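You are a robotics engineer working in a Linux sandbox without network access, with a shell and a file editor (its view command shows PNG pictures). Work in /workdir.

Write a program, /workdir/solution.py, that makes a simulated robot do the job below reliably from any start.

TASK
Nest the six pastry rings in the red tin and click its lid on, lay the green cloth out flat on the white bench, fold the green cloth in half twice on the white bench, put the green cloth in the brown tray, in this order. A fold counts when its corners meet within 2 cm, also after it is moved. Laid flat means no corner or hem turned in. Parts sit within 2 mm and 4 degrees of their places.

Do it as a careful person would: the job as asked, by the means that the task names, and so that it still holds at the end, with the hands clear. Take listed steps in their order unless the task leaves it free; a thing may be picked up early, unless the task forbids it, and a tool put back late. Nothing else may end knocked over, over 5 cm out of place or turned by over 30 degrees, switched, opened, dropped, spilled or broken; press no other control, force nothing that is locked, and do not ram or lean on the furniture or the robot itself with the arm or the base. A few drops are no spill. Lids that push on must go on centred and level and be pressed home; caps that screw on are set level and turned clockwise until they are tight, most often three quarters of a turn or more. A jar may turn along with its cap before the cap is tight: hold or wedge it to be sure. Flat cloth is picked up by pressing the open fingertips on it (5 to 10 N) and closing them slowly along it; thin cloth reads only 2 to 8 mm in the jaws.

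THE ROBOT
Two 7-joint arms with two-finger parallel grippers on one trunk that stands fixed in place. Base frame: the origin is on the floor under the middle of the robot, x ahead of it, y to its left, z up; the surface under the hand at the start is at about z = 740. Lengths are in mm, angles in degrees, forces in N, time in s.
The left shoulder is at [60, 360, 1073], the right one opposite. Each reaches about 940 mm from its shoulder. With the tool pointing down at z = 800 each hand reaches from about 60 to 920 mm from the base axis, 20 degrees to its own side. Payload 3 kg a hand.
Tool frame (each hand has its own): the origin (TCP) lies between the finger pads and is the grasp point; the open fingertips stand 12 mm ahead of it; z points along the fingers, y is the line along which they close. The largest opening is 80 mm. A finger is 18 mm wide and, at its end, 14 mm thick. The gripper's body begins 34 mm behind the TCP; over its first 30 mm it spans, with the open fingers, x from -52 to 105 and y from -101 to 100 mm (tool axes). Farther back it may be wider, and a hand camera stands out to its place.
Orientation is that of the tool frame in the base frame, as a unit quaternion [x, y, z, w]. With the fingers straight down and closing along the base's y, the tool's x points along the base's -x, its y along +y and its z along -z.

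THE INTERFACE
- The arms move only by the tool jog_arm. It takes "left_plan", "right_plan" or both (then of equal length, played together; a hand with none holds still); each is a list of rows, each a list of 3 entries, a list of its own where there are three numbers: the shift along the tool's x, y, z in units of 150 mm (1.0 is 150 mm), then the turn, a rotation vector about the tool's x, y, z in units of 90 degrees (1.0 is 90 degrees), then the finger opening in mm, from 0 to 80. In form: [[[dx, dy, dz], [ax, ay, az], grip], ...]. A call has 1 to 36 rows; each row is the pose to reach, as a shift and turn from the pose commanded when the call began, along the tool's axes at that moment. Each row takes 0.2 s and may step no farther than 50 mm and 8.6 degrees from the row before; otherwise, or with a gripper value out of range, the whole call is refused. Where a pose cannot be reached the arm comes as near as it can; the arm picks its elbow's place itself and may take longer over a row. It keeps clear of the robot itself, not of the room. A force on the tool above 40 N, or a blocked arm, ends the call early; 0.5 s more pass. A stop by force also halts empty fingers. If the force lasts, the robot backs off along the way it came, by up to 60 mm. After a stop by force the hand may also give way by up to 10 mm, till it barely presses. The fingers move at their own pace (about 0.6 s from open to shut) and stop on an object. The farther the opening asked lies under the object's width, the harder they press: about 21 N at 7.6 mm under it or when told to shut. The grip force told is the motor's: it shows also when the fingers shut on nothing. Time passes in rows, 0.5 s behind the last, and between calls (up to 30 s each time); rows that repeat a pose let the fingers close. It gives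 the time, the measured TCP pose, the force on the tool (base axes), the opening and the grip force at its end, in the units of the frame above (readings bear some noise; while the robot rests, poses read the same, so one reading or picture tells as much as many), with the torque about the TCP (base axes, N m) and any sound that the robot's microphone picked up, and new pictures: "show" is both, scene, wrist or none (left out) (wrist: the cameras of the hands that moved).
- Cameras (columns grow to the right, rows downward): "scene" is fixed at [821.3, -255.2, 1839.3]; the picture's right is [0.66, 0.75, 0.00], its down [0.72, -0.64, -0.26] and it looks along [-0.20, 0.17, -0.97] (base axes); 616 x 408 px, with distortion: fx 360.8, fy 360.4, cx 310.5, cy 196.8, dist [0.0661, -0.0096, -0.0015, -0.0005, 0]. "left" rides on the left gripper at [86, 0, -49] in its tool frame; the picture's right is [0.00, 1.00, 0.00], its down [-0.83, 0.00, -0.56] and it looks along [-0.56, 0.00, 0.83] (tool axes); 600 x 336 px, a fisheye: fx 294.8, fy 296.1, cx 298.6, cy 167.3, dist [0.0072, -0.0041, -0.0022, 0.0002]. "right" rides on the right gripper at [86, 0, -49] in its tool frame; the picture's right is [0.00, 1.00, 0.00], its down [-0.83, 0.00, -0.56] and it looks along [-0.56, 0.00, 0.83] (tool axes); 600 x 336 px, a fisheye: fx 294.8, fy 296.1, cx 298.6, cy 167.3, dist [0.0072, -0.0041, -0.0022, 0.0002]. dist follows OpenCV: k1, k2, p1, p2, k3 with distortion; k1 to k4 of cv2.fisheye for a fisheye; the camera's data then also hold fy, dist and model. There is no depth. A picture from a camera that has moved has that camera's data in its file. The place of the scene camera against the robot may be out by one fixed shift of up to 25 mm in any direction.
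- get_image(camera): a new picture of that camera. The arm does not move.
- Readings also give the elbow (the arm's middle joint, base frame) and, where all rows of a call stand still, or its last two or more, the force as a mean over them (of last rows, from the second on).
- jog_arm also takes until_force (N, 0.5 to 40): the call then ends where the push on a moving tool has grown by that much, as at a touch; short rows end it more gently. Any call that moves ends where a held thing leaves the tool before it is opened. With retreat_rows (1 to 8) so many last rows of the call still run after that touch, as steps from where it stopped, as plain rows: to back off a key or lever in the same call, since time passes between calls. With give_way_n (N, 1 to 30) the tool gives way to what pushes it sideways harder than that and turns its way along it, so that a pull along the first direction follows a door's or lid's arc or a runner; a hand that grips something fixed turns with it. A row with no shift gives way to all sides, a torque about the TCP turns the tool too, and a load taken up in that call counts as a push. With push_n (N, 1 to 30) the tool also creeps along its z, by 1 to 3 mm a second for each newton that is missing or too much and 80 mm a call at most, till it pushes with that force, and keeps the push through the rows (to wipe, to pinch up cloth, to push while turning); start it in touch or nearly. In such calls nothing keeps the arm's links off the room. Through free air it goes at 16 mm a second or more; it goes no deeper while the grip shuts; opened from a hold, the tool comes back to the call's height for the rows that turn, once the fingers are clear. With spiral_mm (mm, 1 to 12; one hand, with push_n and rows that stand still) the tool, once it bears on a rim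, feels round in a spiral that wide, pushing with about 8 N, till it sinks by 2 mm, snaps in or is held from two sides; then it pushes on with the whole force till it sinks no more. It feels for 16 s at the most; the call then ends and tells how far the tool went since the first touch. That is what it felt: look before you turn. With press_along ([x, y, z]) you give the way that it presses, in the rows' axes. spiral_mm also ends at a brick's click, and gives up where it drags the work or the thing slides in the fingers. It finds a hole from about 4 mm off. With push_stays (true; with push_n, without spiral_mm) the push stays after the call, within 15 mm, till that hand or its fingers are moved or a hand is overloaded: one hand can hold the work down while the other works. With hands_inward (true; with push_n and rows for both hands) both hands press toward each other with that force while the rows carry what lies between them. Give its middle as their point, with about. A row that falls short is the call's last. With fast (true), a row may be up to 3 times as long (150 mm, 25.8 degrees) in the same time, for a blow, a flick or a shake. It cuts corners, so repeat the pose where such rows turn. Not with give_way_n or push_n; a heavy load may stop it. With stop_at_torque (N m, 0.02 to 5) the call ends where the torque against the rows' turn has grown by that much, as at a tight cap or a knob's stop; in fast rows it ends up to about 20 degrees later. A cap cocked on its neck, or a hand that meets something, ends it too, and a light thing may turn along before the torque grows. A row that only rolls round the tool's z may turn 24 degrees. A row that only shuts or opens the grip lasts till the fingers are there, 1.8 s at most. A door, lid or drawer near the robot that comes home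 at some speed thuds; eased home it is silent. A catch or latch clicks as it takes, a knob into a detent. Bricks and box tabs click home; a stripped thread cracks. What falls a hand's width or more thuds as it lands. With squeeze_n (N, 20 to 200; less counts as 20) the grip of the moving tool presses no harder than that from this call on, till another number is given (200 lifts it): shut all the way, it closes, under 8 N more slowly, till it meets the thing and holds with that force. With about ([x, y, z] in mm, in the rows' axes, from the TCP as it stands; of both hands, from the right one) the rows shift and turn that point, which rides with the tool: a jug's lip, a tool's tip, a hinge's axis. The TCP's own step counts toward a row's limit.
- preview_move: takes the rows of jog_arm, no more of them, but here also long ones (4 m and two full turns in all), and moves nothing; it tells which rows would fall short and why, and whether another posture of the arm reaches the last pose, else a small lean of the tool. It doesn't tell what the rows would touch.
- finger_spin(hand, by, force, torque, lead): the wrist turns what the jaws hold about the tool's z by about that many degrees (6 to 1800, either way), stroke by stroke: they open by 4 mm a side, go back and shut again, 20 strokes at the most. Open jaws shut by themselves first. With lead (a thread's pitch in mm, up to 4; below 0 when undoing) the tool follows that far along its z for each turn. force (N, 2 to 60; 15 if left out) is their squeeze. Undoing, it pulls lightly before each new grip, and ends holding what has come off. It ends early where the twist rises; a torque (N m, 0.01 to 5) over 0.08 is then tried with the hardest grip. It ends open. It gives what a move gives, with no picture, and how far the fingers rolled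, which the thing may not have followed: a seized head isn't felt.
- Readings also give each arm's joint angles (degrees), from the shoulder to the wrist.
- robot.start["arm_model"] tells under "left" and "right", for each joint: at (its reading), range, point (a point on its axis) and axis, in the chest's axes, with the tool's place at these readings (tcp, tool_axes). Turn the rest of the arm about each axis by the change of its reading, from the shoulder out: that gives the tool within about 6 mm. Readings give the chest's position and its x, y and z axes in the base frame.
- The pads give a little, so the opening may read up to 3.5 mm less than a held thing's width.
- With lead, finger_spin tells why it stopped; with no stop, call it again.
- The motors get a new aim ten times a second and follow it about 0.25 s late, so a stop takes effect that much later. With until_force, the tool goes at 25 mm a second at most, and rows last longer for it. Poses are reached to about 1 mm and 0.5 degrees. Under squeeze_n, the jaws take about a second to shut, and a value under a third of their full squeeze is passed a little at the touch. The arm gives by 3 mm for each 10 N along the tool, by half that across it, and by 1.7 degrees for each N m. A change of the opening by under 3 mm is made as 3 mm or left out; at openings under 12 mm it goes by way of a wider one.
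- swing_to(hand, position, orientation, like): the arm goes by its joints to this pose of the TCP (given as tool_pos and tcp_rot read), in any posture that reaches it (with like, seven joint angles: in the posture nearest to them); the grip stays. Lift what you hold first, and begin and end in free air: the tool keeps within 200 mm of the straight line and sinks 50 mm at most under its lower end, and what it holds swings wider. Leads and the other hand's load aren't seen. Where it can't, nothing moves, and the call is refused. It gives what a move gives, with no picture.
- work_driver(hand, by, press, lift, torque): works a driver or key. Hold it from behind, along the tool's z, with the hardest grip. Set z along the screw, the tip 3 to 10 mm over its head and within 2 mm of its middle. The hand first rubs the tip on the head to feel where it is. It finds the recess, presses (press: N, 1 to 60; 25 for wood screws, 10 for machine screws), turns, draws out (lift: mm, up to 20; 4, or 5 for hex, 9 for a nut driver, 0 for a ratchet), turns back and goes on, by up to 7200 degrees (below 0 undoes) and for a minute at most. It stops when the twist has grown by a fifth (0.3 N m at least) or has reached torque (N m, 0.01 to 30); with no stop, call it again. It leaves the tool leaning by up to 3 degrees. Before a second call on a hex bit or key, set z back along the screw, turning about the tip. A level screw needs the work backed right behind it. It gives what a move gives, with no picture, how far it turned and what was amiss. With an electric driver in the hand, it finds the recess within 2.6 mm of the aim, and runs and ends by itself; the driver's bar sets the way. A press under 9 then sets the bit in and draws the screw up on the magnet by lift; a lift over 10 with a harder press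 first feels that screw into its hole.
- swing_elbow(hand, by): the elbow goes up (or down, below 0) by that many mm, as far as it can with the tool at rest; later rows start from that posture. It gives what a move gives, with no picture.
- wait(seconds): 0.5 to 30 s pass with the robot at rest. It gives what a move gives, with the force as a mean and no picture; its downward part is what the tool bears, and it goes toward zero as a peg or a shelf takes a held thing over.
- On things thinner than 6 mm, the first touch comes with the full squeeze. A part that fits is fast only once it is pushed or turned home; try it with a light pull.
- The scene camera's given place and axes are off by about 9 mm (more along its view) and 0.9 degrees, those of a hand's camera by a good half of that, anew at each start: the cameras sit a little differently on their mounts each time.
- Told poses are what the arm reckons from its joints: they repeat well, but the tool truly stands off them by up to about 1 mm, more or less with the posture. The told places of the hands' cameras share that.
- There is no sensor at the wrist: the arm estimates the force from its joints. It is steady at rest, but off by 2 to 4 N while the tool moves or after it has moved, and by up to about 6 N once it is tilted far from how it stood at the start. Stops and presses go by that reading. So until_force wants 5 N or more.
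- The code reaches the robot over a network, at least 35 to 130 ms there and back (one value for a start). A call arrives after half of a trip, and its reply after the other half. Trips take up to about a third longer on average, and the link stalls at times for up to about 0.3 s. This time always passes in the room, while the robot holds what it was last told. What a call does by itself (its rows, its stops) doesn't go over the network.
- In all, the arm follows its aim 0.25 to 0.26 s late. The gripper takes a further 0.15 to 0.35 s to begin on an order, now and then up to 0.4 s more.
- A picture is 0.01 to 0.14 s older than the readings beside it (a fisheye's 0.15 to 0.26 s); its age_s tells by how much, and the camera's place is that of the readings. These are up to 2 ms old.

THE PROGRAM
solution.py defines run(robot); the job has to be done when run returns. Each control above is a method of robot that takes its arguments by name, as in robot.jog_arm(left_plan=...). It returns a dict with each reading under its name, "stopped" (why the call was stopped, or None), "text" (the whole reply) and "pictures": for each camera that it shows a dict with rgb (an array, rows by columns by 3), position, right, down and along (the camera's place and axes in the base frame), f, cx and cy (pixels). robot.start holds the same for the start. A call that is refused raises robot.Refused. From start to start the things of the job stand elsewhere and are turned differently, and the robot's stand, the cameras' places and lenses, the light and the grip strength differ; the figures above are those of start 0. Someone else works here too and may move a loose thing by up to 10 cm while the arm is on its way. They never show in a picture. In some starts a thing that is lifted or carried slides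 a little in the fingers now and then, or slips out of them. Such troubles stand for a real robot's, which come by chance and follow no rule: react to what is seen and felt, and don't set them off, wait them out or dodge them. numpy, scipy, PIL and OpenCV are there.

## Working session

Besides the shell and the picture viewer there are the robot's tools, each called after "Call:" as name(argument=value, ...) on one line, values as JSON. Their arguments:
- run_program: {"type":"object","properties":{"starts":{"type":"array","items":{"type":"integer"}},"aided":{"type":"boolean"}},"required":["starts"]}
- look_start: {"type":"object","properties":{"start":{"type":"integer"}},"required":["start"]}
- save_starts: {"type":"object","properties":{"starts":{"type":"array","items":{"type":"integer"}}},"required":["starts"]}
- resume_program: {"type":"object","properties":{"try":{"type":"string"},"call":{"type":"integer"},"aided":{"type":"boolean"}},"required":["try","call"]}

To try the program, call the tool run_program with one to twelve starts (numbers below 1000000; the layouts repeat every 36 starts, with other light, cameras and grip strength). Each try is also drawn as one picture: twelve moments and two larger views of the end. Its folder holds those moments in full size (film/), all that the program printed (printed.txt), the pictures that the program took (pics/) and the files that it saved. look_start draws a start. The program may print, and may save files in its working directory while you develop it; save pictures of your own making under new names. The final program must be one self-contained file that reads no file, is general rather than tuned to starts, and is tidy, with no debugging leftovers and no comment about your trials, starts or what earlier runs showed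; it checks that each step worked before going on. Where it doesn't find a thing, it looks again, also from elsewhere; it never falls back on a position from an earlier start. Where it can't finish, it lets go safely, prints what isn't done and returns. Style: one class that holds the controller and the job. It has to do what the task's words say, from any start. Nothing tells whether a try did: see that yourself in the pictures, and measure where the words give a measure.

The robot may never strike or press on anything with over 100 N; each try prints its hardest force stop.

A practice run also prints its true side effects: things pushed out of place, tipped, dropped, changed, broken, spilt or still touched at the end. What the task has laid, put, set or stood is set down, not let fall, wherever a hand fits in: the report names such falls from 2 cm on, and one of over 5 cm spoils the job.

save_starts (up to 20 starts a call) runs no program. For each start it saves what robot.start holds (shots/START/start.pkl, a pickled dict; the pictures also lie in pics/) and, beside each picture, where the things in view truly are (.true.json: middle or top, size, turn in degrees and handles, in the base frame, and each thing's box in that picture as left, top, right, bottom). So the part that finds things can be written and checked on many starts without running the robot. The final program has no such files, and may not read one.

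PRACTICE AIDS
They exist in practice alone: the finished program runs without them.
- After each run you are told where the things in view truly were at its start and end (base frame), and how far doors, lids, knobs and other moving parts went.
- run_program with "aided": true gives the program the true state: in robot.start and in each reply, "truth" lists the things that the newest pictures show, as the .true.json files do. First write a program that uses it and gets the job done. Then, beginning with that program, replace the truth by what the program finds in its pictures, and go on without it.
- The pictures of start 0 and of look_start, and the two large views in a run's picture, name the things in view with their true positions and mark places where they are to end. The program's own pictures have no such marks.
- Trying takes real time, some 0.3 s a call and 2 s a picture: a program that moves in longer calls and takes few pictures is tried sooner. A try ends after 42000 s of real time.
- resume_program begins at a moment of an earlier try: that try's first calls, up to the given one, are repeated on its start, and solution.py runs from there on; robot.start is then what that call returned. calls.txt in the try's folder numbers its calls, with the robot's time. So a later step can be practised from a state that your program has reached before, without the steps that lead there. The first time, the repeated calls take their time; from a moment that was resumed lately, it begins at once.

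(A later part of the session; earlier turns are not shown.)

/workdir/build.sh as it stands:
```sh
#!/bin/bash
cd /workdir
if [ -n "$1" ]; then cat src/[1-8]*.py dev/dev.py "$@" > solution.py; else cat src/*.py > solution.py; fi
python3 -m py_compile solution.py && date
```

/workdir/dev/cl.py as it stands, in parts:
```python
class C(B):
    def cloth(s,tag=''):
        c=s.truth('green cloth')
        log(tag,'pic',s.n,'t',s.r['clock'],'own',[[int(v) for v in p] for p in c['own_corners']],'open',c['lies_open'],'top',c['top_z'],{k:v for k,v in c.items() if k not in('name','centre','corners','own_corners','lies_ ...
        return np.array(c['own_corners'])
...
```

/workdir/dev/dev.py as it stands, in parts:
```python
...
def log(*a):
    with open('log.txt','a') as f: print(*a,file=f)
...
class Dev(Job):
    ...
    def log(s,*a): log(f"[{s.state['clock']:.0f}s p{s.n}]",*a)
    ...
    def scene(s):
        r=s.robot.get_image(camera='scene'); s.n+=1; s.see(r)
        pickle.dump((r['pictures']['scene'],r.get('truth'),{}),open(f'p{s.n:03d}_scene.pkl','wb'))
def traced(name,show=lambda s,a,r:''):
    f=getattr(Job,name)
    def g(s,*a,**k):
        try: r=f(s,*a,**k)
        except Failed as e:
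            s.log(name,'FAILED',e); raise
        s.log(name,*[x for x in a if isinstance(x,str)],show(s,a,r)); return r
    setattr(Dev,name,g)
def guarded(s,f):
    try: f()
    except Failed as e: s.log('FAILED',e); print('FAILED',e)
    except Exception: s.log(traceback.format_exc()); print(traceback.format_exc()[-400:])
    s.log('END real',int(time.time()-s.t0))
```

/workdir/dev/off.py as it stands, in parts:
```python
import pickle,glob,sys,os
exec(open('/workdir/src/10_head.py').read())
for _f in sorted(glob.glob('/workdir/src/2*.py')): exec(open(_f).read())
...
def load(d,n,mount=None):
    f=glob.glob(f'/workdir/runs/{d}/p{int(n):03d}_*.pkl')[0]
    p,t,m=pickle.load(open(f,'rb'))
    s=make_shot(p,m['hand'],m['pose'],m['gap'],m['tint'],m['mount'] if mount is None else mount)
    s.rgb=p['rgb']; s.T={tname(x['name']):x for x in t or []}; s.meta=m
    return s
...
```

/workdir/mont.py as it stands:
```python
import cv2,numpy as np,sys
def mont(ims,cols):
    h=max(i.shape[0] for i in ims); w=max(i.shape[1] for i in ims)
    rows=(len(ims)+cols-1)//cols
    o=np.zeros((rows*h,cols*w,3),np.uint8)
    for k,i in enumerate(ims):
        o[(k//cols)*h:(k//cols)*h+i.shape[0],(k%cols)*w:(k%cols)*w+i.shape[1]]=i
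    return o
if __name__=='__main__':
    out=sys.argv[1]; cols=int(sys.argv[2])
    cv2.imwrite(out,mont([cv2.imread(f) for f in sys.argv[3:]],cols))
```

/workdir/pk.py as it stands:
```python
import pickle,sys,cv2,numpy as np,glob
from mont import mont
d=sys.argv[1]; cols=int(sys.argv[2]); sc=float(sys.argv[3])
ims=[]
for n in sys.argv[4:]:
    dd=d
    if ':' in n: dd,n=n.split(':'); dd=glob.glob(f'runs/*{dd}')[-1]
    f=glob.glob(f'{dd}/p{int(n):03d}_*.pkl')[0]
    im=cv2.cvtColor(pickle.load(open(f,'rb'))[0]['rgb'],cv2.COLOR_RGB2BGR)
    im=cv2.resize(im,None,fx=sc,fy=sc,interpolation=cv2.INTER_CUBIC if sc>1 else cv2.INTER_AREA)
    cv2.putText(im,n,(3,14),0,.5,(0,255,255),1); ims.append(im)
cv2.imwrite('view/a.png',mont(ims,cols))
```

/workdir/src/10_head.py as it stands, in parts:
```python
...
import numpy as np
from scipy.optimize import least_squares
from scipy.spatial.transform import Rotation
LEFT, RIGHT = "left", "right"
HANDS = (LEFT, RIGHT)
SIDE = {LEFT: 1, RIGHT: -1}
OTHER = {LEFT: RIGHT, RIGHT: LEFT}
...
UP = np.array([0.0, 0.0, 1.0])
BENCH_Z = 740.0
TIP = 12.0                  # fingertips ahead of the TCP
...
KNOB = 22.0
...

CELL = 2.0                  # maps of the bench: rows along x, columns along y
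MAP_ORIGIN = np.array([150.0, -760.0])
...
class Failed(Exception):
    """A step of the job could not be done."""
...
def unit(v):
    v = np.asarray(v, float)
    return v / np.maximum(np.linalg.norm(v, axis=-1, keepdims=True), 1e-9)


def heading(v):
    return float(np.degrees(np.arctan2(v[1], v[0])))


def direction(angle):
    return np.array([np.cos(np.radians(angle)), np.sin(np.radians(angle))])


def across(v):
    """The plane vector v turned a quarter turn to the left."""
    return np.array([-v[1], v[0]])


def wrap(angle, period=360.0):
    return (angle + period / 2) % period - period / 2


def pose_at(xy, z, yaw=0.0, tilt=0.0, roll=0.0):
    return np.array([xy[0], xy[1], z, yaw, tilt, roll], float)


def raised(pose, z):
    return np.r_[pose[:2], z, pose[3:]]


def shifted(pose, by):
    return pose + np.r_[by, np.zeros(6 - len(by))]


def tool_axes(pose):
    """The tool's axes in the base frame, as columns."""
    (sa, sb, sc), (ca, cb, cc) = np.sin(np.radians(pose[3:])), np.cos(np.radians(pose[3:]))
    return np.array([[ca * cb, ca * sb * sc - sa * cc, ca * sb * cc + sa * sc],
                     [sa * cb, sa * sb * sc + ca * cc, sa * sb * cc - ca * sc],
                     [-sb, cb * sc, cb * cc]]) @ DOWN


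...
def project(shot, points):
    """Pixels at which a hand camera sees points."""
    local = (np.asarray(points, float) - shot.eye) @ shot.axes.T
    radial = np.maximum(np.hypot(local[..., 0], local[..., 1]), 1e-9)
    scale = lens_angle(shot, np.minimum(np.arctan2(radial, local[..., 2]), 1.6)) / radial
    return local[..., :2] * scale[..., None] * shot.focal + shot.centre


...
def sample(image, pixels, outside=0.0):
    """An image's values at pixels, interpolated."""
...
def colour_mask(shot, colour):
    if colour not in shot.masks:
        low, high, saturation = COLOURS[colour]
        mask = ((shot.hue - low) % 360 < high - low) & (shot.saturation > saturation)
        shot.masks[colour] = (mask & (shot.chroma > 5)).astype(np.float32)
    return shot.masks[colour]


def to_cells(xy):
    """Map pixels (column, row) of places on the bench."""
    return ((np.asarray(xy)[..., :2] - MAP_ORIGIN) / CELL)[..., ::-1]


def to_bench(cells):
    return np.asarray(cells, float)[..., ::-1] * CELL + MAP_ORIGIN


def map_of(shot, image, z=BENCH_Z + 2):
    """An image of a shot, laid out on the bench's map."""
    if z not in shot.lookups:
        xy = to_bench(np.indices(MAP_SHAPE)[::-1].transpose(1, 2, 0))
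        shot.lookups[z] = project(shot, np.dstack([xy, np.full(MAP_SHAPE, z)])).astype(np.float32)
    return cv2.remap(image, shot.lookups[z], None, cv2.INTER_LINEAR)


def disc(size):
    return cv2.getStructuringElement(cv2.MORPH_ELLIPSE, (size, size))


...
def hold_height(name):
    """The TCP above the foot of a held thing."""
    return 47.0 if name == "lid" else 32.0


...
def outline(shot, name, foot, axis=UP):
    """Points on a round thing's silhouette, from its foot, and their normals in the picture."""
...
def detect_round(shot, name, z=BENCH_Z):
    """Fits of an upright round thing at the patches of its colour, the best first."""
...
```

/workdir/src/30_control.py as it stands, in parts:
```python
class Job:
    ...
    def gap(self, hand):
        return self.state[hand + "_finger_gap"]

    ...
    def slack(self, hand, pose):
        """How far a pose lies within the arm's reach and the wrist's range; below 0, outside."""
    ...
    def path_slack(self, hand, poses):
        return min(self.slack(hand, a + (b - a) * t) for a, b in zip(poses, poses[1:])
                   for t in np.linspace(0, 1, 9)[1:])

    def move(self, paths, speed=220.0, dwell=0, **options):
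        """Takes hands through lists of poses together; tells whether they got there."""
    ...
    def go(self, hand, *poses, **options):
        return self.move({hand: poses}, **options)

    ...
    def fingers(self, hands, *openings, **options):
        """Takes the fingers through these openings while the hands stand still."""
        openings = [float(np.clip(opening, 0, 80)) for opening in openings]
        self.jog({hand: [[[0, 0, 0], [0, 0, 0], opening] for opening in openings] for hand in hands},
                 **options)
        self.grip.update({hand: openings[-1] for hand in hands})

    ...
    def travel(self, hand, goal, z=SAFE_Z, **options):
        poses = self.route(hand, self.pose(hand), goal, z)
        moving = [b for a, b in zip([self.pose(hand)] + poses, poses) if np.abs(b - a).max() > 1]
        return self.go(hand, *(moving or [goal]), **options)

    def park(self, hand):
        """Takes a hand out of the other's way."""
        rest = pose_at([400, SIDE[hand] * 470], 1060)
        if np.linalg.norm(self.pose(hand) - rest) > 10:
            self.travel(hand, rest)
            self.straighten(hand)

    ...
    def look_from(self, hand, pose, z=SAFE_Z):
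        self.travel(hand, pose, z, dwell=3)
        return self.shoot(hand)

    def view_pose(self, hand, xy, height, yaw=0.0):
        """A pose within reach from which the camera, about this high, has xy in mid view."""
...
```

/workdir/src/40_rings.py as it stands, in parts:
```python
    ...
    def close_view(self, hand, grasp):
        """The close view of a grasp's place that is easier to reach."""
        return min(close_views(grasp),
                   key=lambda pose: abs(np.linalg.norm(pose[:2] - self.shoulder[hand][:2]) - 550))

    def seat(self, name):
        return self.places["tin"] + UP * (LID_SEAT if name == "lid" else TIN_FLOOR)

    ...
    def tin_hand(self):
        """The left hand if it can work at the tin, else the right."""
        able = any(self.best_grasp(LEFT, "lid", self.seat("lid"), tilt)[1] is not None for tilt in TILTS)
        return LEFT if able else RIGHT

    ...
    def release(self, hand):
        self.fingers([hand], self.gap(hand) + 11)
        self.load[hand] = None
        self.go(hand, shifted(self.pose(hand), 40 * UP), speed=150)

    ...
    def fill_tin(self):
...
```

```bash
cd /workdir && cat > src/20_cloth_vision.py <<'EOF'


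# ---------------------------------------------------------------- the cloth in pictures

def cloth_map(shots, z=BENCH_Z + 2):
    """The map cells that the cloth covers."""
    seen = sum(map_of(shot, shot.visible, z) for shot in shots)
    green = sum(map_of(shot, colour_mask(shot, "cloth") * shot.visible, z) for shot in shots)
    mask = (green > np.maximum(0.5 * seen, 0.3)).astype(np.uint8)
    mask = cv2.morphologyEx(cv2.morphologyEx(mask, cv2.MORPH_OPEN, disc(3)), cv2.MORPH_CLOSE, disc(3))
    return mask, seen > 0.5


def border(mask, near):
    """The outline, anticlockwise in even steps, of the big patch of a map that is nearest to a place."""
    contours = cv2.findContours(mask, cv2.RETR_EXTERNAL, cv2.CHAIN_APPROX_NONE)[0]
    contours = [c for c in contours if cv2.contourArea(c) * CELL ** 2 > 4000]
    if not contours:
        raise Failed("the cloth is not found")
    spot = tuple(float(v) for v in to_cells(near))
    points = to_bench(max(contours, key=lambda c: cv2.pointPolygonTest(c, spot, True))[:, 0])
    points = gaussian_filter1d(points, 1.2, axis=0, mode="wrap")
    if area(points) < 0:
        points = points[::-1]
    closed = np.vstack([points, points[:1]])
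    run = np.r_[0, np.cumsum(np.linalg.norm(np.diff(closed, axis=0), axis=1))]
    steps = np.arange(0, run[-1] - 1, CELL)
    points = np.c_[np.interp(steps, run, closed[:, 0]), np.interp(steps, run, closed[:, 1])]
    tangents = unit(np.roll(points, -2, axis=0) - np.roll(points, 2, axis=0))
    return points + 0.45 * CELL * tangents[:, ::-1] * [1, -1]


def cross(a, b):
    return a[..., 0] * b[..., 1] - a[..., 1] * b[..., 0]


def area(points):
    return cross(points, np.roll(points, -1, axis=0)).sum() / 2


def fit_line(points):
    """A point on the line through these points, and its direction from the first to the last."""
    middle = points.mean(axis=0)
    along = np.linalg.svd(points - middle)[2][0]
    return middle, along * np.sign((points[-1] - points[0]) @ along)


def meet(first, second):
    """Where two lines cross."""
    return first[0] + first[1] * cross(second[0] - first[0], second[1]) / cross(first[1], second[1])


def find_corners(points):
    """The jutting corners of an outline."""
    ahead, behind = (unit(np.roll(points, -step, axis=0) - points) for step in (14, -14))
    angles = np.degrees(np.arctan2(cross(ahead, behind), (ahead * behind).sum(axis=1))) % 360
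    corners = []
    for index in np.flatnonzero((angles < 135) & (angles == minimum_filter1d(angles, 29, mode="wrap"))):
        sides = [np.take(points, index + way * np.arange(3, 22), axis=0, mode="wrap") for way in (1, -1)]
        lines = [fit_line(side) for side in sides]
        angle = np.degrees(np.arccos(np.clip(lines[0][1] @ lines[1][1], -1, 1)))
        apex = meet(*lines) if 25 < angle < 150 else points[index]
        blunt = float(np.linalg.norm(apex - points[index]))
        corners.append(SimpleNamespace(
            index=index, tip=apex if blunt < 5 else points[index], angle=angle, blunt=blunt,
            inward=unit(ahead[index] + behind[index]), edges=[line[1] for line in lines],
            rough=max(np.abs(cross(side - line[0], line[1])).max() for side, line in zip(sides, lines))))
    return corners
EOF
python3 - <<'EOF'
p='/workdir/src/10_head.py'; s=open(p).read()
s=s.replace("from scipy.optimize","from scipy.ndimage import gaussian_filter1d, minimum_filter1d\nfrom scipy.optimize",1)
s=s.replace("CELL = 2.0 ","CLOTH = (450.0, 320.0)\nPRESS_Z = BENCH_Z + TIP     # the TCP when the fingertips touch the bench\n\nCELL = 2.0 ",1)
open(p,'w').write(s)
EOF
cat > src/50_cloth.py <<'EOF'

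    # ------------------------------------------------------------ handling the cloth

    def lean(self, hand, xy, z, yaw, tilts=(0, 8, 16, 24, -8)):
        """A pose at this place that leans outward no more than reach calls for."""
        bearing = self.bearing(hand, np.asarray(xy))
        off = np.radians(yaw - bearing)
        poses = [pose_at(xy, z, yaw, tilt * np.cos(off), tilt * np.sin(off)) for tilt in tilts]
        return max(poses, key=lambda pose: min(self.slack(hand, pose), 12))

    def airborne(self, hand, xy, z):
        """A pose for a hand from which the cloth hangs."""
        return self.lean(hand, xy, z, self.bearing(hand, np.asarray(xy)), (0, 10, 20, 30, 40, 50, 60))

    def pinch_yaw(self, hand, xy, ridge):
        """The yaw at which the fingers raise a ridge of this heading."""
        easy = self.bearing(hand, xy) - SIDE[hand] * 20
        return easy + wrap(ridge - easy, 180)

    def see_cloth(self, hand, xy, height=430.0):
        """The cloth's outline, seen from above this place."""
        self.grip[hand] = 80.0
        shot = self.look_from(hand, self.view_pose(hand, np.asarray(xy, float), height))
        return border(cloth_map([shot])[0], xy)

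    def pinch(self, hand, xy, yaw, opening=34.0, force=7, clear=790.0):
        """Pinches the cloth at a place; tells whether the fingers hold some."""
        self.grip[hand] = opening
        pose = self.lean(hand, xy, PRESS_Z, yaw)
        self.travel(hand, raised(pose, clear), z=max(clear, 830), dwell=2)
        self.go(hand, raised(pose, PRESS_Z - 6), until_force=6)
        self.fingers([hand], *np.linspace(opening, 0, 4)[1:], 0, push_n=force)
        return self.gap(hand) > 0.35

    def pinch_corner(self, hand, corner, depth=26.0, **options):
        xy = corner.tip + depth * corner.inward
        return self.pinch(hand, xy, self.pinch_yaw(hand, xy, heading(corner.inward)), **options)

    def let_go(self, hands, opening=34.0):
        """Opens the fingers and lifts them off the cloth."""
        self.fingers(hands, opening / 2, opening, opening)
        self.move({hand: [shifted(self.pose(hand), 70 * UP)] for hand in hands}, speed=150)

    def trail(self, hand):
        """Hangs the cloth from a hand and lays its lower end out on the bench; gives where that is."""
        side, (x, y) = SIDE[hand], self.work
        top = BENCH_Z + np.hypot(*CLOTH) + 10
        x = min(x, 600)
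        start = self.airborne(hand, [x, y - side * 130], top)
        self.go(hand, self.airborne(hand, self.pose(hand)[:2], 900), start, speed=240, dwell=4)
        self.go(hand, self.airborne(hand, [x, y + side * 60], top - 190),
                self.airborne(hand, [x, y + side * 380], 920), speed=200)
        return np.array([x, y - side * 80])

    def take_tail(self, hand, near):
        """Pinches the free end of the cloth that the other hand trails."""
        points = self.see_cloth(hand, near, 330)
        away = unit(near - self.pose(OTHER[hand])[:2])
        corners = [c for c in find_corners(points) if c.tip @ away > (points @ away).max() - 25]
        corner = min(corners, key=lambda c: c.angle - c.tip @ away)
        return self.pinch_corner(hand, corner)

    def stretch(self, xy, z, most):
        """Pulls the cloth taut between the hands, along y; gives how far apart they are."""
        def poses(span):
            return {hand: [self.airborne(hand, [xy[0], xy[1] + SIDE[hand] * span / 2], z)] for hand in HANDS}

        self.move(poses(300), speed=180, dwell=2)
        self.move(poses(most), speed=60, until_force=6)
        return float(np.linalg.norm(self.pose(LEFT)[:3] - self.pose(RIGHT)[:3]))
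EOF
cat > dev/cd.py <<'EOF'
def own(s):
    c=s.T.get('cloth')
    return f"own {[[int(round(v)) for v in p] for p in c['own_corners']]} open {c['lies_open']} top {c['top_z']}".replace(', ',',') if c else ''
def mapimg(s,shot,points=None,marks=()):
    rgb=pickle.load(open(f'p{shot.n:03d}_{shot.hand}.pkl','rb'))[0]['rgb']
    im=map_of(shot,np.ascontiguousarray(rgb[...,::-1]))
    if points is not None:
        for c in find_corners(points): cv2.circle(im,tuple(int(v) for v in to_cells(c.tip)),4,(0,255,255),1)
    for p in (s.T.get('cloth') or {}).get('own_corners',[]): cv2.drawMarker(im,tuple(int(v) for v in to_cells(p)),(0,0,255),cv2.MARKER_CROSS,5,1)
    cv2.imwrite(f'm{shot.n:03d}.jpg',im[:400,130:650][::-1,::-1])
_shoot=Dev.shoot
def shoot(s,hand):
    s.last=_shoot(s,hand); return s.last
Dev.shoot=shoot
def see_show(s,a,r):
    mapimg(s,s.last,r)
    return f"area {area(r)/1e3:.0f} "+' '.join(f"({c.tip[0]:.0f},{c.tip[1]:.0f} a{c.angle:.0f} b{c.blunt:.0f} r{c.rough:.0f})" for c in find_corners(r))+'\n      '+own(s)
traced('see_cloth',see_show)
traced('pinch',lambda s,a,r:f"{s.pose(a[0])} gap {s.gap(a[0])}")
traced('stretch',lambda s,a,r:f"{r:.0f} gaps {s.gap(LEFT)} {s.gap(RIGHT)} F {s.state['left_contact_force']} {s.state['right_contact_force']}")
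traced('trail',lambda s,a,r:f"gap {s.gap(a[0])}")
MOUNTS={0:([-3.2,-3.3,5.2,.4,-.6,-.8,-.1],[-.8,1.6,-1.7,-.5,.4,-.4,.1]),14:([3.1,5.2,-3.7,-.1,-.3,0,-.1],[-.1,.7,6.9,-.6,.6,-.3,0]),
 21:([-1.6,0,1.7,.2,-.3,.2,.2],[3.2,0,5.4,0,.7,-.4,0]),6:([.9,-.9,7.7,-.1,-.4,.5,0],[-4.3,-.6,1.5,-.2,-.2,0,.2]),9:([-1.9,.2,9.3,-.1,.3,0,.1],[1.1,-.6,3,.3,-.3,-.3,.3])}
def resumed(robot,st=None):
    s=Dev(robot); s.scene()
    if st is not None: s.mount={h:np.array(m,float) for h,m in zip(HANDS,MOUNTS[st])}
    for h in HANDS: s.grip[h]=80. if s.gap(h)>10 else 0.
    return s
def setwork(s):
    t=np.array(s.T['brown tray']['centre'][:2]); s.tray=t
    s.work=np.array([max(t[0]-160+165,560),max(t[1]+125+320,-20)]); s.log('work',s.work)
EOF
cat > dev/c1.py <<'EOF'
def part1(s):
    setwork(s)
    s.park(LEFT)
    c=np.array(s.T['cloth']['centre'][:2])
    pts=s.see_cloth(RIGHT,c,350); mid=pts.mean(axis=0)
    cs=find_corners(pts); k=max(cs,key=lambda c:np.linalg.norm(c.tip-mid)-abs(c.angle-85)-4*c.blunt-4*c.rough)
    hand=RIGHT
    s.pinch_corner(hand,k,clear=830)
    for i in range(3):
        near=s.trail(hand); s.scene()
        s.take_tail(OTHER[hand],near)
        span=s.stretch([s.work[0]-130,s.work[1]],1040,515); s.scene()
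        if span>470: break
        s.go(hand,s.airborne(hand,s.pose(OTHER[hand])[:2]+[0,SIDE[hand]*260],900)); s.let_go([hand]); s.park(hand); hand=OTHER[hand]
    span-=15
    def P(x,z): return {h:[s.airborne(h,[x,s.work[1]+SIDE[h]*span/2],z)] for h in HANDS}
    s.move(P(s.work[0]-150,1010)); s.move(P(s.work[0]+150,775),speed=150); s.scene()
    s.let_go(HANDS); s.park(RIGHT)
    s.see_cloth(LEFT,s.work+[20,0]); s.scene()
def run(robot):
    s=resumed(robot,STN); guarded(s,lambda:part1(s))
STN=None
EOF
./build.sh dev/cd.py dev/c1.py
```

```text
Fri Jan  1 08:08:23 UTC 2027
```

Call:
resume_program(try="005_start10", call=116, aided=true)

```text
start 10: the program ran to its end; ended at 109 s after 1 calls; force stops 0; side effects: none; picture: runs/011_start10/film.png
truly, at the start (base frame, mm): red tin middle [551.0, 470.0, 750.0], turned -122.0 degrees; purple pastry ring middle [628.0, 270.0, 755.0], turned -3.0 degrees; green pastry ring middle [460.0, 323.0, 755.0], turned -12.0 degrees; yellow pastry ring middle [695.0, 429.0, 755.0], turned -149.0 degrees; orange pastry ring middle [437.0, 407.0, 755.0], turned 13.0 degrees; pink pastry ring middle [432.0, 206.0, 755.0], turned -92.0 degrees; teal pastry ring middle [380.0, 103.0, 755.0], turned -109.0 degrees; red tin lid middle [745.0, 139.0, 764.0], turned 72.0 degrees; green cloth middle [676.0, -127.0, 759.0], its own corners [[654.0, 5.0, 741.0], [734.0, -82.0, 741.0], [723.0, -146.0, 759.0], [554.0, -208.0, 743.0]], 24% lying open; white bench top [710.0, -60.0, 740.0], turned -90.0 degrees; shift tray top [570.0, -460.0, 744.0], turned -90.0 degrees
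truly, at the end (base frame, mm): red tin middle [551.0, 470.0, 750.0], turned -122.0 degrees; red tin lid middle [551.0, 470.0, 774.0], turned 73.0 degrees; green cloth middle [676.0, -127.0, 759.0], its own corners [[654.0, 5.0, 741.0], [734.0, -82.0, 741.0], [723.0, -146.0, 759.0], [554.0, -208.0, 743.0]], 24% lying open; white bench top [710.0, -60.0, 740.0], turned -90.0 degrees; shift tray top [570.0, -460.0, 744.0], turned -90.0 degrees
y: f()
         ~^^
  File "solution.py", line 1235, in <lambda>
    s=resumed(robot,STN); guarded(s,lambda:part1(s))
                                           ~~~~~^^^
  File "solution.py", line 1216, in part1
    setwork(s)
    ~~~~~~~^^^
  File "solution.py", line 1213, in setwork
    t=np.array(s.T['brown tray']['centre'][:2]); s.tray=t
               ~~~^^^^^^^^^^^^^^
KeyError: 'brown tray'
```

```bash
cd /workdir && wc -l src/*.py dev/dev.py && python3 - <<'EOF'
p='dev/cd.py'; s=open(p).read()
s=s.replace("t=np.array(s.T['brown tray']['centre'][:2]); s.tray=t","b=s.T.get('brown tray') or s.T['shift tray']; t=np.array(b.get('centre',b.get('top'))[:2]); s.tray=t")
open(p,'w').write(s)
EOF
./build.sh dev/cd.py dev/c1.py
```

```text
  411 src/10_head.py
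   68 src/20_cloth_vision.py
  162 src/30_control.py
  427 src/40_rings.py
   70 src/50_cloth.py
   45 dev/dev.py
 1183 total
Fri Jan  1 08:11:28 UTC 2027
```

Call:
resume_program(try="005_start10", call=116, aided=true)

```text
start 10: the program ran to its end; ended at 175 s after 27 calls; force stops 0; side effects: none; picture: runs/012_start10/film.png
truly, at the start (base frame, mm): red tin middle [551.0, 470.0, 750.0], turned -122.0 degrees; purple pastry ring middle [628.0, 270.0, 755.0], turned -3.0 degrees; green pastry ring middle [460.0, 323.0, 755.0], turned -12.0 degrees; yellow pastry ring middle [695.0, 429.0, 755.0], turned -149.0 degrees; orange pastry ring middle [437.0, 407.0, 755.0], turned 13.0 degrees; pink pastry ring middle [432.0, 206.0, 755.0], turned -92.0 degrees; teal pastry ring middle [380.0, 103.0, 755.0], turned -109.0 degrees; red tin lid middle [745.0, 139.0, 764.0], turned 72.0 degrees; green cloth middle [676.0, -127.0, 759.0], its own corners [[654.0, 5.0, 741.0], [734.0, -82.0, 741.0], [723.0, -146.0, 759.0], [554.0, -208.0, 743.0]], 24% lying open; white bench top [710.0, -60.0, 740.0], turned -90.0 degrees; shift tray top [570.0, -460.0, 744.0], turned -90.0 degrees
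truly, at the end (base frame, mm): red tin middle [551.0, 470.0, 750.0], turned -122.0 degrees; red tin lid middle [551.0, 470.0, 774.0], turned 73.0 degrees; green cloth middle [599.0, -164.0, 752.0], its own corners [[529.0, -39.0, 741.0], [663.0, -37.0, 741.0], [525.0, -226.0, 741.0], [759.0, -291.0, 765.0]], 32% lying open; white bench top [710.0, -60.0, 740.0], turned -90.0 degrees; shift tray top [570.0, -460.0, 744.0], turned -90.0 degrees; brown tray middle [570.0, -460.0, 755.0], turned -90.0 degrees
```

Call:
resume_program(try="005_start1", call=116, aided=true)

```text
start 1: the program ran to its end; ended at 170 s after 27 calls; force stops 0; side effects: none; picture: runs/013_start1/film.png
truly, at the start (base frame, mm): red tin middle [543.0, 410.0, 750.0], turned 8.0 degrees; purple pastry ring middle [760.0, 409.0, 755.0], turned 100.0 degrees; green pastry ring middle [421.0, 362.0, 755.0], turned 22.0 degrees; yellow pastry ring middle [361.0, 105.0, 755.0], turned 134.0 degrees; orange pastry ring middle [459.0, 464.0, 755.0], turned -160.0 degrees; pink pastry ring middle [665.0, 227.0, 755.0], turned -110.0 degrees; teal pastry ring middle [630.0, 283.0, 755.0], turned -17.0 degrees; red tin lid middle [593.0, 184.0, 764.0], turned 89.0 degrees; green cloth middle [646.0, -40.0, 761.0], its own corners [[577.0, 75.0, 741.0], [681.0, 11.0, 741.0], [690.0, -53.0, 761.0], [586.0, -133.0, 741.0]], 22% lying open; white bench top [660.0, -10.0, 740.0], turned -90.0 degrees; shift tray top [520.0, -410.0, 744.0], turned -90.0 degrees; brown tray middle [520.0, -410.0, 755.0], turned -90.0 degrees
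truly, at the end (base frame, mm): red tin middle [543.0, 411.0, 750.0], turned 8.0 degrees; red tin lid middle [543.0, 411.0, 774.0], turned 89.0 degrees; green cloth middle [647.0, 8.0, 744.0], its own corners [[780.0, -118.0, 741.0], [459.0, -5.0, 753.0], [743.0, 296.0, 743.0], [556.0, 48.0, 741.0]], 45% lying open; white bench top [660.0, -10.0, 740.0], turned -90.0 degrees; shift tray top [520.0, -410.0, 744.0], turned -90.0 degrees; brown tray middle [520.0, -410.0, 755.0], turned -90.0 degrees
```

```bash
cd /workdir; cat runs/012*/log.txt runs/013*/log.txt | cut -c1-230
```

```text
[109s p1] work [575. -15.]
[113s p2] see_cloth right area 42 (550,-210 a82 b4 r2) (795,-144 a90 b4 r1) (730,-26 a87 b7 r6) (648,4 a140 b9 r4) (596,-15 a102 b4 r2) (604,-58 a143 b2 r6)
      own [[654,5,741],[734,-82,741],[723,-146,759],[554,-208,743]] open 0.24 top 817.0
[127s p2] pinch right [ 576.7 -213.2  754.9   -8.    -0.5    0. ] gap 3.1
[131s p2]   ! right hand out of reach, approached as far as the arm can: row 15 (row 15: the arm is stretched; short by 42.0 mm and 2.0 degrees)
[136s p2] trail right gap 2.6
[139s p4] see_cloth left area 66 (570,-460 a96 b2 r1) (658,-469 a93 b2 r1) (669,66 a112 b3 r3) (571,23 a120 b3 r1) (540,-62 a95 b2 r4) (527,-201 a97 b3 r3)
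      own [[538,-62,753],[675,-2,741],[568,-194,741],[568,-380,888]] open 0.31 top 917.0
[153s p4] pinch left [ 665.2   40.2  756.3 -101.4   -0.3    0.4] gap 1.4
[161s p4] stretch 515 gaps 0.9 2.6 F [-1.2, -0.9, 0.8] [-1.6, -0.1, 2.4]
[175s p7] see_cloth left area 55 (766,-282 a66 b4 r2) (699,7 a106 b4 r4) (577,31 a115 b2 r1) (471,-206 a103 b6 r2)
      own [[529,-39,741],[663,-37,741],[525,-226,741],[759,-291,765]] open 0.32 top 779.0
[175s p8] END real 260
[102s p1] work [560.  35.]
[106s p2] see_cloth right area 41 (538,5 a133 b1 r4) (602,-175 a113 b5 r2) (771,-141 a131 b2 r1) (759,-22 a119 b1 r3) (704,16 a100 b6 r5) (617,81 a120 b1 r5) (520,60 a75 b6 r1)
      own [[577,75,741],[681,11,741],[690,-53,761],[586,-133,741]] open 0.22 top 809.0
[118s p2] pinch right [542.8  47.7 754.7 148.4   0.3  -0.6] gap 2.0
[123s p2]   ! right hand out of reach, approached as far as the arm can: row 22 (row 22: the arm is stretched; short by 33.0 mm and 0.0 degrees)
[127s p2] trail right gap 2.0
[130s p4] see_cloth left area 57 (478,-405 a98 b4 r2) (580,-405 a92 b3 r1) (581,34 a85 b5 r1) (447,-99 a129 b1 r1)
      own [[601,-357,821],[510,-145,741],[576,35,741],[538,-211,741]] open 0.28 top 941.0
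[148s p4] pinch left [ 577.2    8.1  753.4 -100.9    0.     0.2] gap 2.6
[156s p4] stretch 480 gaps 2.7 2.0 F [-1.2, -4.1, 0.5] [0.7, 4.0, -1.8]
[170s p7] see_cloth left area 78 (730,-222 a78 b5 r2) (782,-118 a68 b4 r5) (752,299 a41 b8 r2) (444,-27 a63 b12 r4)
      own [[780,-118,741],[459,-5,753],[743,296,743],[556,48,741]] open 0.45 top 770.0
[170s p8] END real 334
```

```bash
cd /workdir
python3 mont.py view/a.png 3 runs/012*/m*.jpg runs/013*/m*.jpg; python3 pk.py runs/012_start10 3 0.85 3 5 6 013_start1:3 013_start1:5 013_start1:6; mv view/a.png view/b.png;  python3 mont.py view/a.png 3 runs/012*/m*.jpg runs/013*/m*.jpg
```

```text
(no output)
```

View /workdir/view/a.png

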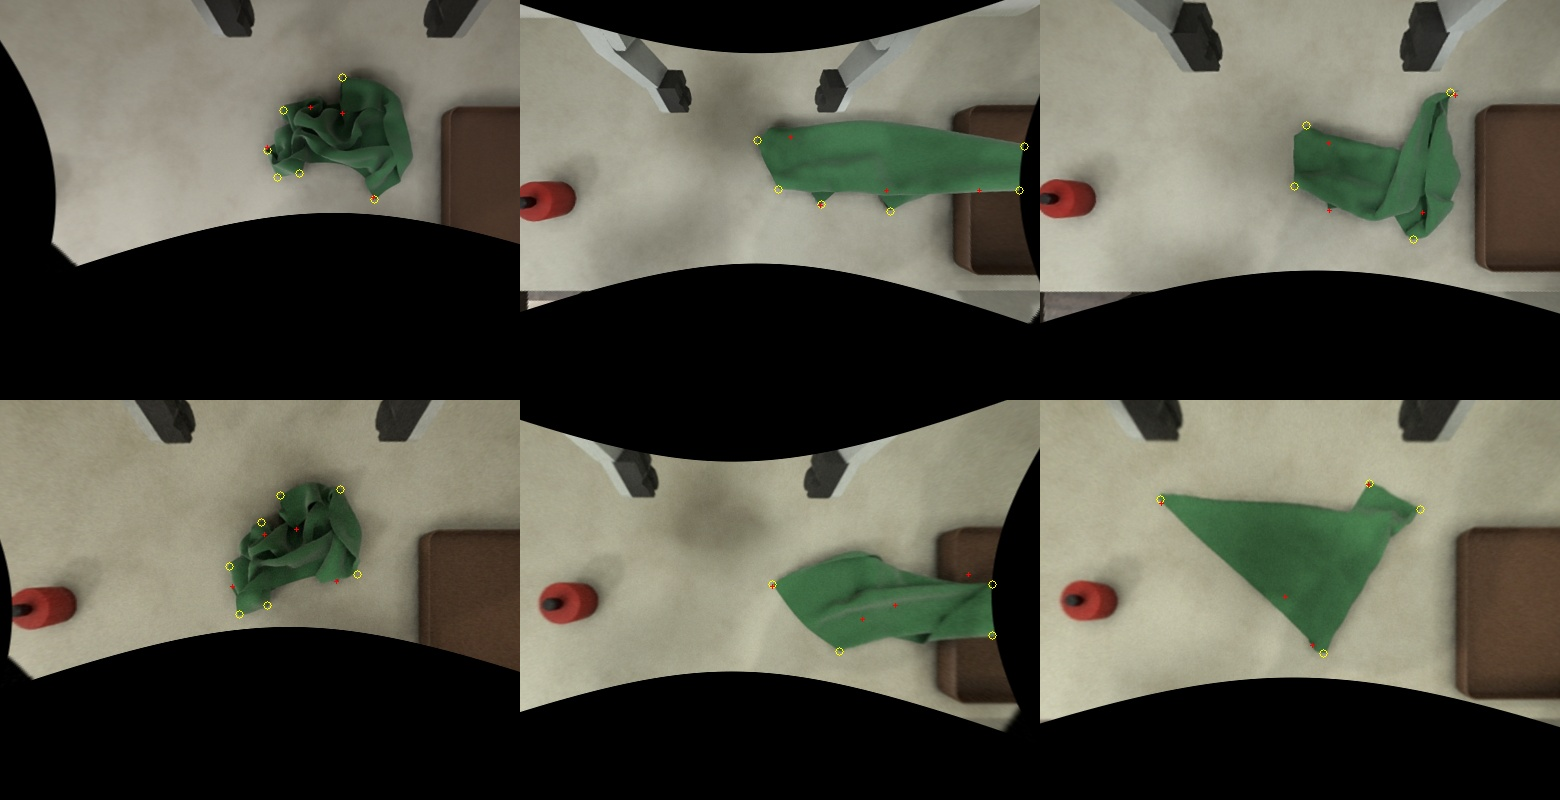

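View /workdir/view/b.png

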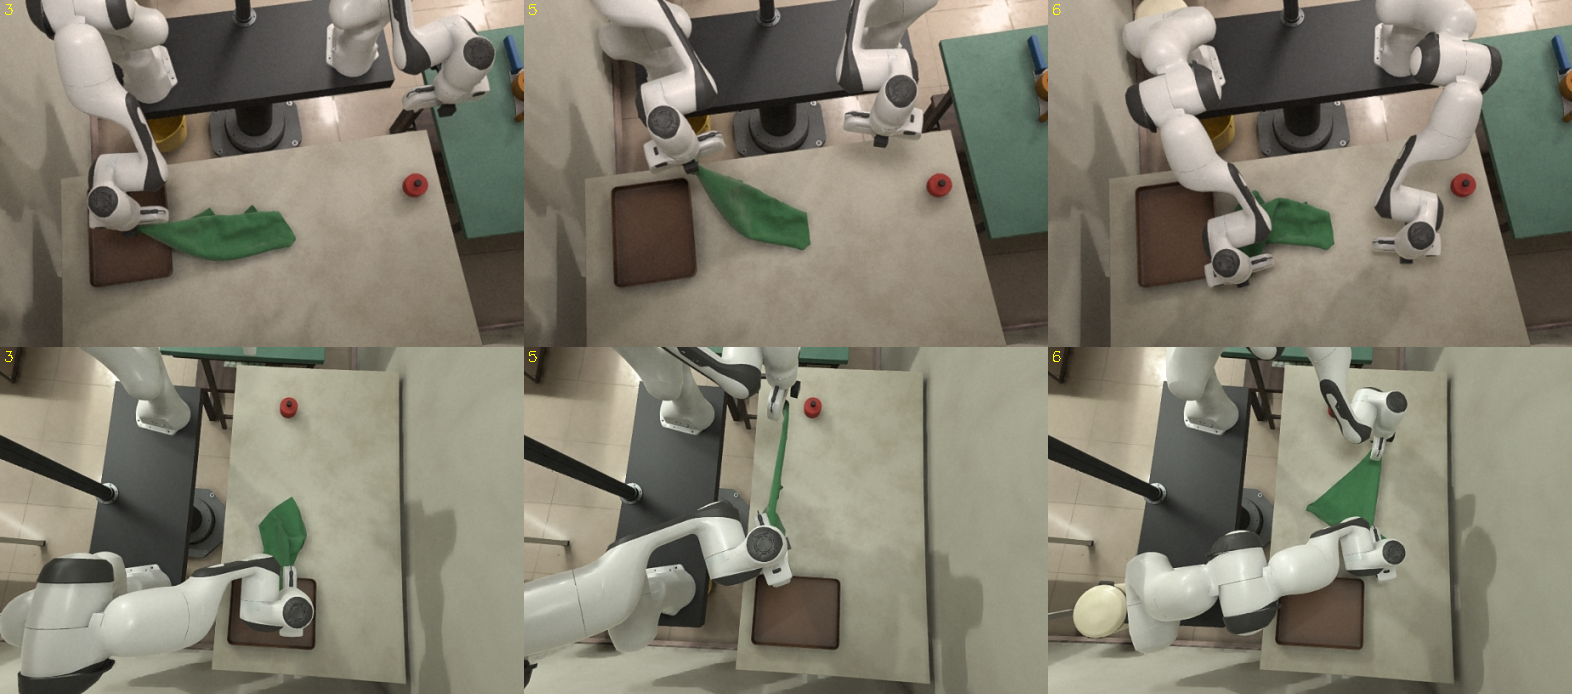

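```bash
cd /workdir
cat > src/50_cloth.py <<'EOF'

    # ------------------------------------------------------------ making room

    def slide_tin(self, xy):
        """Takes the closed tin by its knob and shifts it, barely off the bench, without turning it."""
        for _ in range(4):
            hand = self.tin_hand()
            self.park(OTHER[hand])
            foot = self.seat("lid")
            if np.linalg.norm(foot[:2] - xy) < 12:
                return
            grasps = [pose_at(foot, foot[2] + hold_height("lid"), self.bearing(hand, foot) + SIDE[hand] * twist, tilt)
                      for tilt in TILTS for twist in sorted(range(-180, 91, 15), key=abs)]
            grasp = max(grasps, key=lambda pose: min(8, self.slack(hand, self.close_view(hand, pose)), self.path_slack(
                hand, [shifted(pose, 50 * UP), pose, np.r_[xy, pose[2:]], np.r_[xy, pose[2] + 50, pose[3:]]])))
            self.grip[hand] = KNOB + 16
            fits = detect_round(self.look_from(hand, self.close_view(hand, grasp)), "lid", foot[2])
            if not fits:
                self.find_closed_tin()
                continue
            self.places["tin"] = np.r_[fits[0].foot[:2], BENCH_Z]
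            if np.linalg.norm(fits[0].foot - foot) > 12:
                continue
            grasp[:2] = fits[0].foot[:2]
            self.go(hand, shifted(grasp, 45 * UP), shifted(grasp, 20 * UP), speed=150)
            self.grasp(hand, "lid", grasp, fits[0].foot)
            start = shifted(self.pose(hand), 2 * UP)
            goal = np.r_[xy, start[2:]]
            ease = np.r_[unit(goal - start)[:2], 0.0] * 6
            if self.go(hand, start, shifted(start, ease), shifted(start, 3 * ease), shifted(goal, -3 * ease),
                       shifted(goal, -ease), goal, speed=100):
                self.go(hand, shifted(goal, -5 * UP), until_force=6)
            self.places["tin"] = np.r_[self.pose(hand)[:2], BENCH_Z]
            self.release(hand)

    # ------------------------------------------------------------ handling the cloth

    def lean(self, hand, xy, z, yaw):
        """A pose at this place that leans outward no more than reach calls for."""
        pivot = np.r_[across(direction(self.bearing(hand, np.asarray(xy)))), 0.0]
        poses = []
        for angle in (0, 10, 20, 30, 40, -10):
            turn = Rotation.from_rotvec(-angle * pivot, degrees=True) * Rotation.from_euler("Z", yaw, degrees=True)
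            angles = turn.as_euler("ZYX", degrees=True)
            poses.append(pose_at(xy, z, yaw + wrap(angles[0] - yaw), *angles[1:]))
        return max(poses, key=lambda pose: min(self.slack(hand, pose), 15))

    def wound(self, hand, xy, yaw):
        """This yaw, or the nearest that the wrist can reach at a place."""
        middle = self.bearing(hand, np.asarray(xy)) - SIDE[hand] * 45
        return middle + np.clip(wrap(yaw - middle), -138, 138)

    def see_cloth(self, hand, xy, height=430.0):
        """The cloth's outline, seen from above this place."""
        self.grip[hand] = 80.0
        shot = self.look_from(hand, self.view_pose(hand, np.asarray(xy, float), height))
        return border(cloth_map([shot])[0], xy)

    def pinch(self, hand, xy, yaw, opening=34.0, force=7, clear=785.0):
        """Pinches the cloth at a place, raising a ridge that runs along the yaw."""
        self.grip[hand] = opening
        if abs(wrap(self.wound(hand, xy, yaw) - yaw)) > 20:
            yaw += 180
        pose = max((pose_at(xy, PRESS_Z, self.wound(hand, xy, yaw), tilt) for tilt in (0, 8, -8, 16, -15, 24)),
                   key=lambda pose: min(self.slack(hand, pose), 8))
        self.travel(hand, raised(pose, clear), z=max(clear, 840), dwell=2)
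        self.go(hand, raised(pose, PRESS_Z - 6), until_force=6)
        self.fingers([hand], *np.linspace(opening, 0, 4)[1:], 0, push_n=force)

    def pinch_corner(self, hand, corner, depth=26.0, **options):
        self.pinch(hand, corner.tip + depth * corner.inward, heading(corner.inward), **options)

    def holds_cloth(self, hand):
        """Whether the camera sees cloth hanging from the fingertips."""
        shot = self.shoot(hand)
        tips = np.array([[x, y, z] for x in (-6, 0, 6) for y in (-3, 0, 3) for z in (16, 20, 24)])
        return sample(colour_mask(shot, "cloth"), project(shot, shot.pose[:3] + tips @ tool_axes(shot.pose).T)).mean()

    def let_go(self, hands, opening=34.0, **options):
        """Opens the fingers and lifts them off the cloth."""
        self.fingers(hands, opening / 2, opening, opening, **options)
        self.move({hand: [shifted(self.pose(hand), 70 * UP)] for hand in hands}, speed=150)

    def trail(self, hand):
        """Hangs the cloth from a hand and lays its lower end out on the bench; gives where that is."""
        side, (x, y) = SIDE[hand], self.work
        top = BENCH_Z + np.hypot(*CLOTH) + 20
        x, yaw = min(x, 580), -side * 80
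        here = self.pose(hand)
        self.go(hand, self.lean(hand, here[:2], 860, here[3]),
                self.lean(hand, [x, y - side * 150], top, yaw), speed=260, dwell=4)
        self.holds_cloth(hand)
        self.go(hand, self.lean(hand, [x, y + side * 20], top - 150, yaw),
                self.lean(hand, [x, y + side * 420], 930, yaw), speed=220)
        return np.array([x, y - side * 90])

    def take_tail(self, hand, near):
        """Pinches the free end of the cloth that the other hand trails."""
        points = self.see_cloth(hand, near, 330)
        away = unit(near - self.pose(OTHER[hand])[:2])
        corners = [c for c in find_corners(points) if c.tip @ away > (points @ away).max() - 25]
        self.pinch_corner(hand, min(corners, key=lambda c: c.angle - c.tip @ away))

    def carry_edge(self, stations, span, toe, **options):
        """Takes both hands, span apart along y and turned in by toe, through (x, z) stations."""
        return self.move({hand: [self.lean(hand, [x, self.work[1] + SIDE[hand] * span / 2], z, -SIDE[hand] * toe)
                                 for x, z in stations] for hand in HANDS}, **options)

    def stretch(self, x, z, least, most, toe):
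        """Pulls the cloth taut between the hands; gives how far apart they are then."""
        self.carry_edge([(x, z)], least, toe, speed=200, dwell=2)
        self.carry_edge([(x, z)], most, toe, speed=60, until_force=6)
        return float(np.linalg.norm(self.pose(LEFT)[:3] - self.pose(RIGHT)[:3]))

    def lay(self, end, way, hang, span, toe):
        """Lays down the cloth that hangs this far from both hands; they go this way along x to the end."""
        self.carry_edge([(end - way * (0.75 * hang + 70), BENCH_Z + 0.8 * hang), (end - way * 40, BENCH_Z + 42),
                         (end, PRESS_Z + 6)], span, toe, speed=150, dwell=1)
EOF
sed -i 's/^CLOTH = .*/CLOTH = (500.0, 350.0)/' src/10_head.py
cat >> dev/cd.py <<'EOF'
traced('holds_cloth',lambda s,a,r:f"{r:.2f} gap {s.gap(a[0])}")
traced('slide_tin',lambda s,a,r:f"{s.places['tin']}")
def gaps(s,tag):
    g=[]
    for i in range(3):
        s.state=s.robot.wait(seconds=.5); g.append([s.gap(h) for h in HANDS])
    s.log('gaps',tag,np.array(g).T.tolist())
def rings(s):
    s.scene(); s.fill_tin(); setwork(s); s.log('MOUNT',repr({h:s.mount[h].round(2).tolist() for h in HANDS}))
    t=s.places['tin']
    if t[1]<s.work[1]+370 and t[0]<s.work[0]+290: s.slide_tin(np.array([np.clip(t[0],480,700),s.work[1]+430]))
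    s.park(LEFT); s.log('RINGS DONE')
EOF
cat > dev/c2.py <<'EOF'
def flatten(s):
    s.fingers(HANDS,0,0,0); gaps(s,'empty'); s.fingers(HANDS,80)
    c=np.array(s.T['cloth']['centre'][:2])
    pts=s.see_cloth(RIGHT,c,350); mid=pts.mean(axis=0)
    cs=find_corners(pts); k=max(cs,key=lambda c:np.linalg.norm(c.tip-mid)-abs(c.angle-85)-4*c.blunt-4*c.rough)
    s.pinch_corner(RIGHT,k,clear=830)
    s.take_tail(LEFT,s.trail(RIGHT))
    s.go(RIGHT,s.lean(RIGHT,s.pose(LEFT)[:2]+[0,-300],850,80)); s.let_go([RIGHT]); s.park(RIGHT)
    s.take_tail(RIGHT,s.trail(LEFT))
    x=s.work[0]
    span=s.stretch(x+170,1070,400,600,90); s.scene(); gaps(s,'held')
    s.lay(x-150,-1,300,span-15,90)
    s.let_go([RIGHT])
    pts=s.see_cloth(RIGHT,s.work+[0,-40]); L=s.pose(LEFT)[:2]
    cs=[c for c in find_corners(pts) if c.tip[0]>L[0]+170]
    k=min(cs,key=lambda c:c.tip[1]+c.angle)
    s.pinch_corner(RIGHT,k); d=np.linalg.norm(s.pose(RIGHT)[:2]-L)
    s.move({h:[shifted(s.pose(h),100*UP)] for h in HANDS})
    span=s.stretch(x-250,1120,d-50,500,135); s.scene(); s.holds_cloth(LEFT); s.holds_cloth(RIGHT)
    s.lay(x+150,1,340,span-10,135)
    s.let_go(HANDS); s.park(RIGHT)
    s.see_cloth(LEFT,s.work+[20,0],480); s.scene()
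def run(robot):
    s=Dev(robot); guarded(s,lambda:(rings(s),flatten(s)))
EOF
./build.sh dev/cd.py dev/c2.py
```

```text
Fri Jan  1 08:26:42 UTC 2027
```

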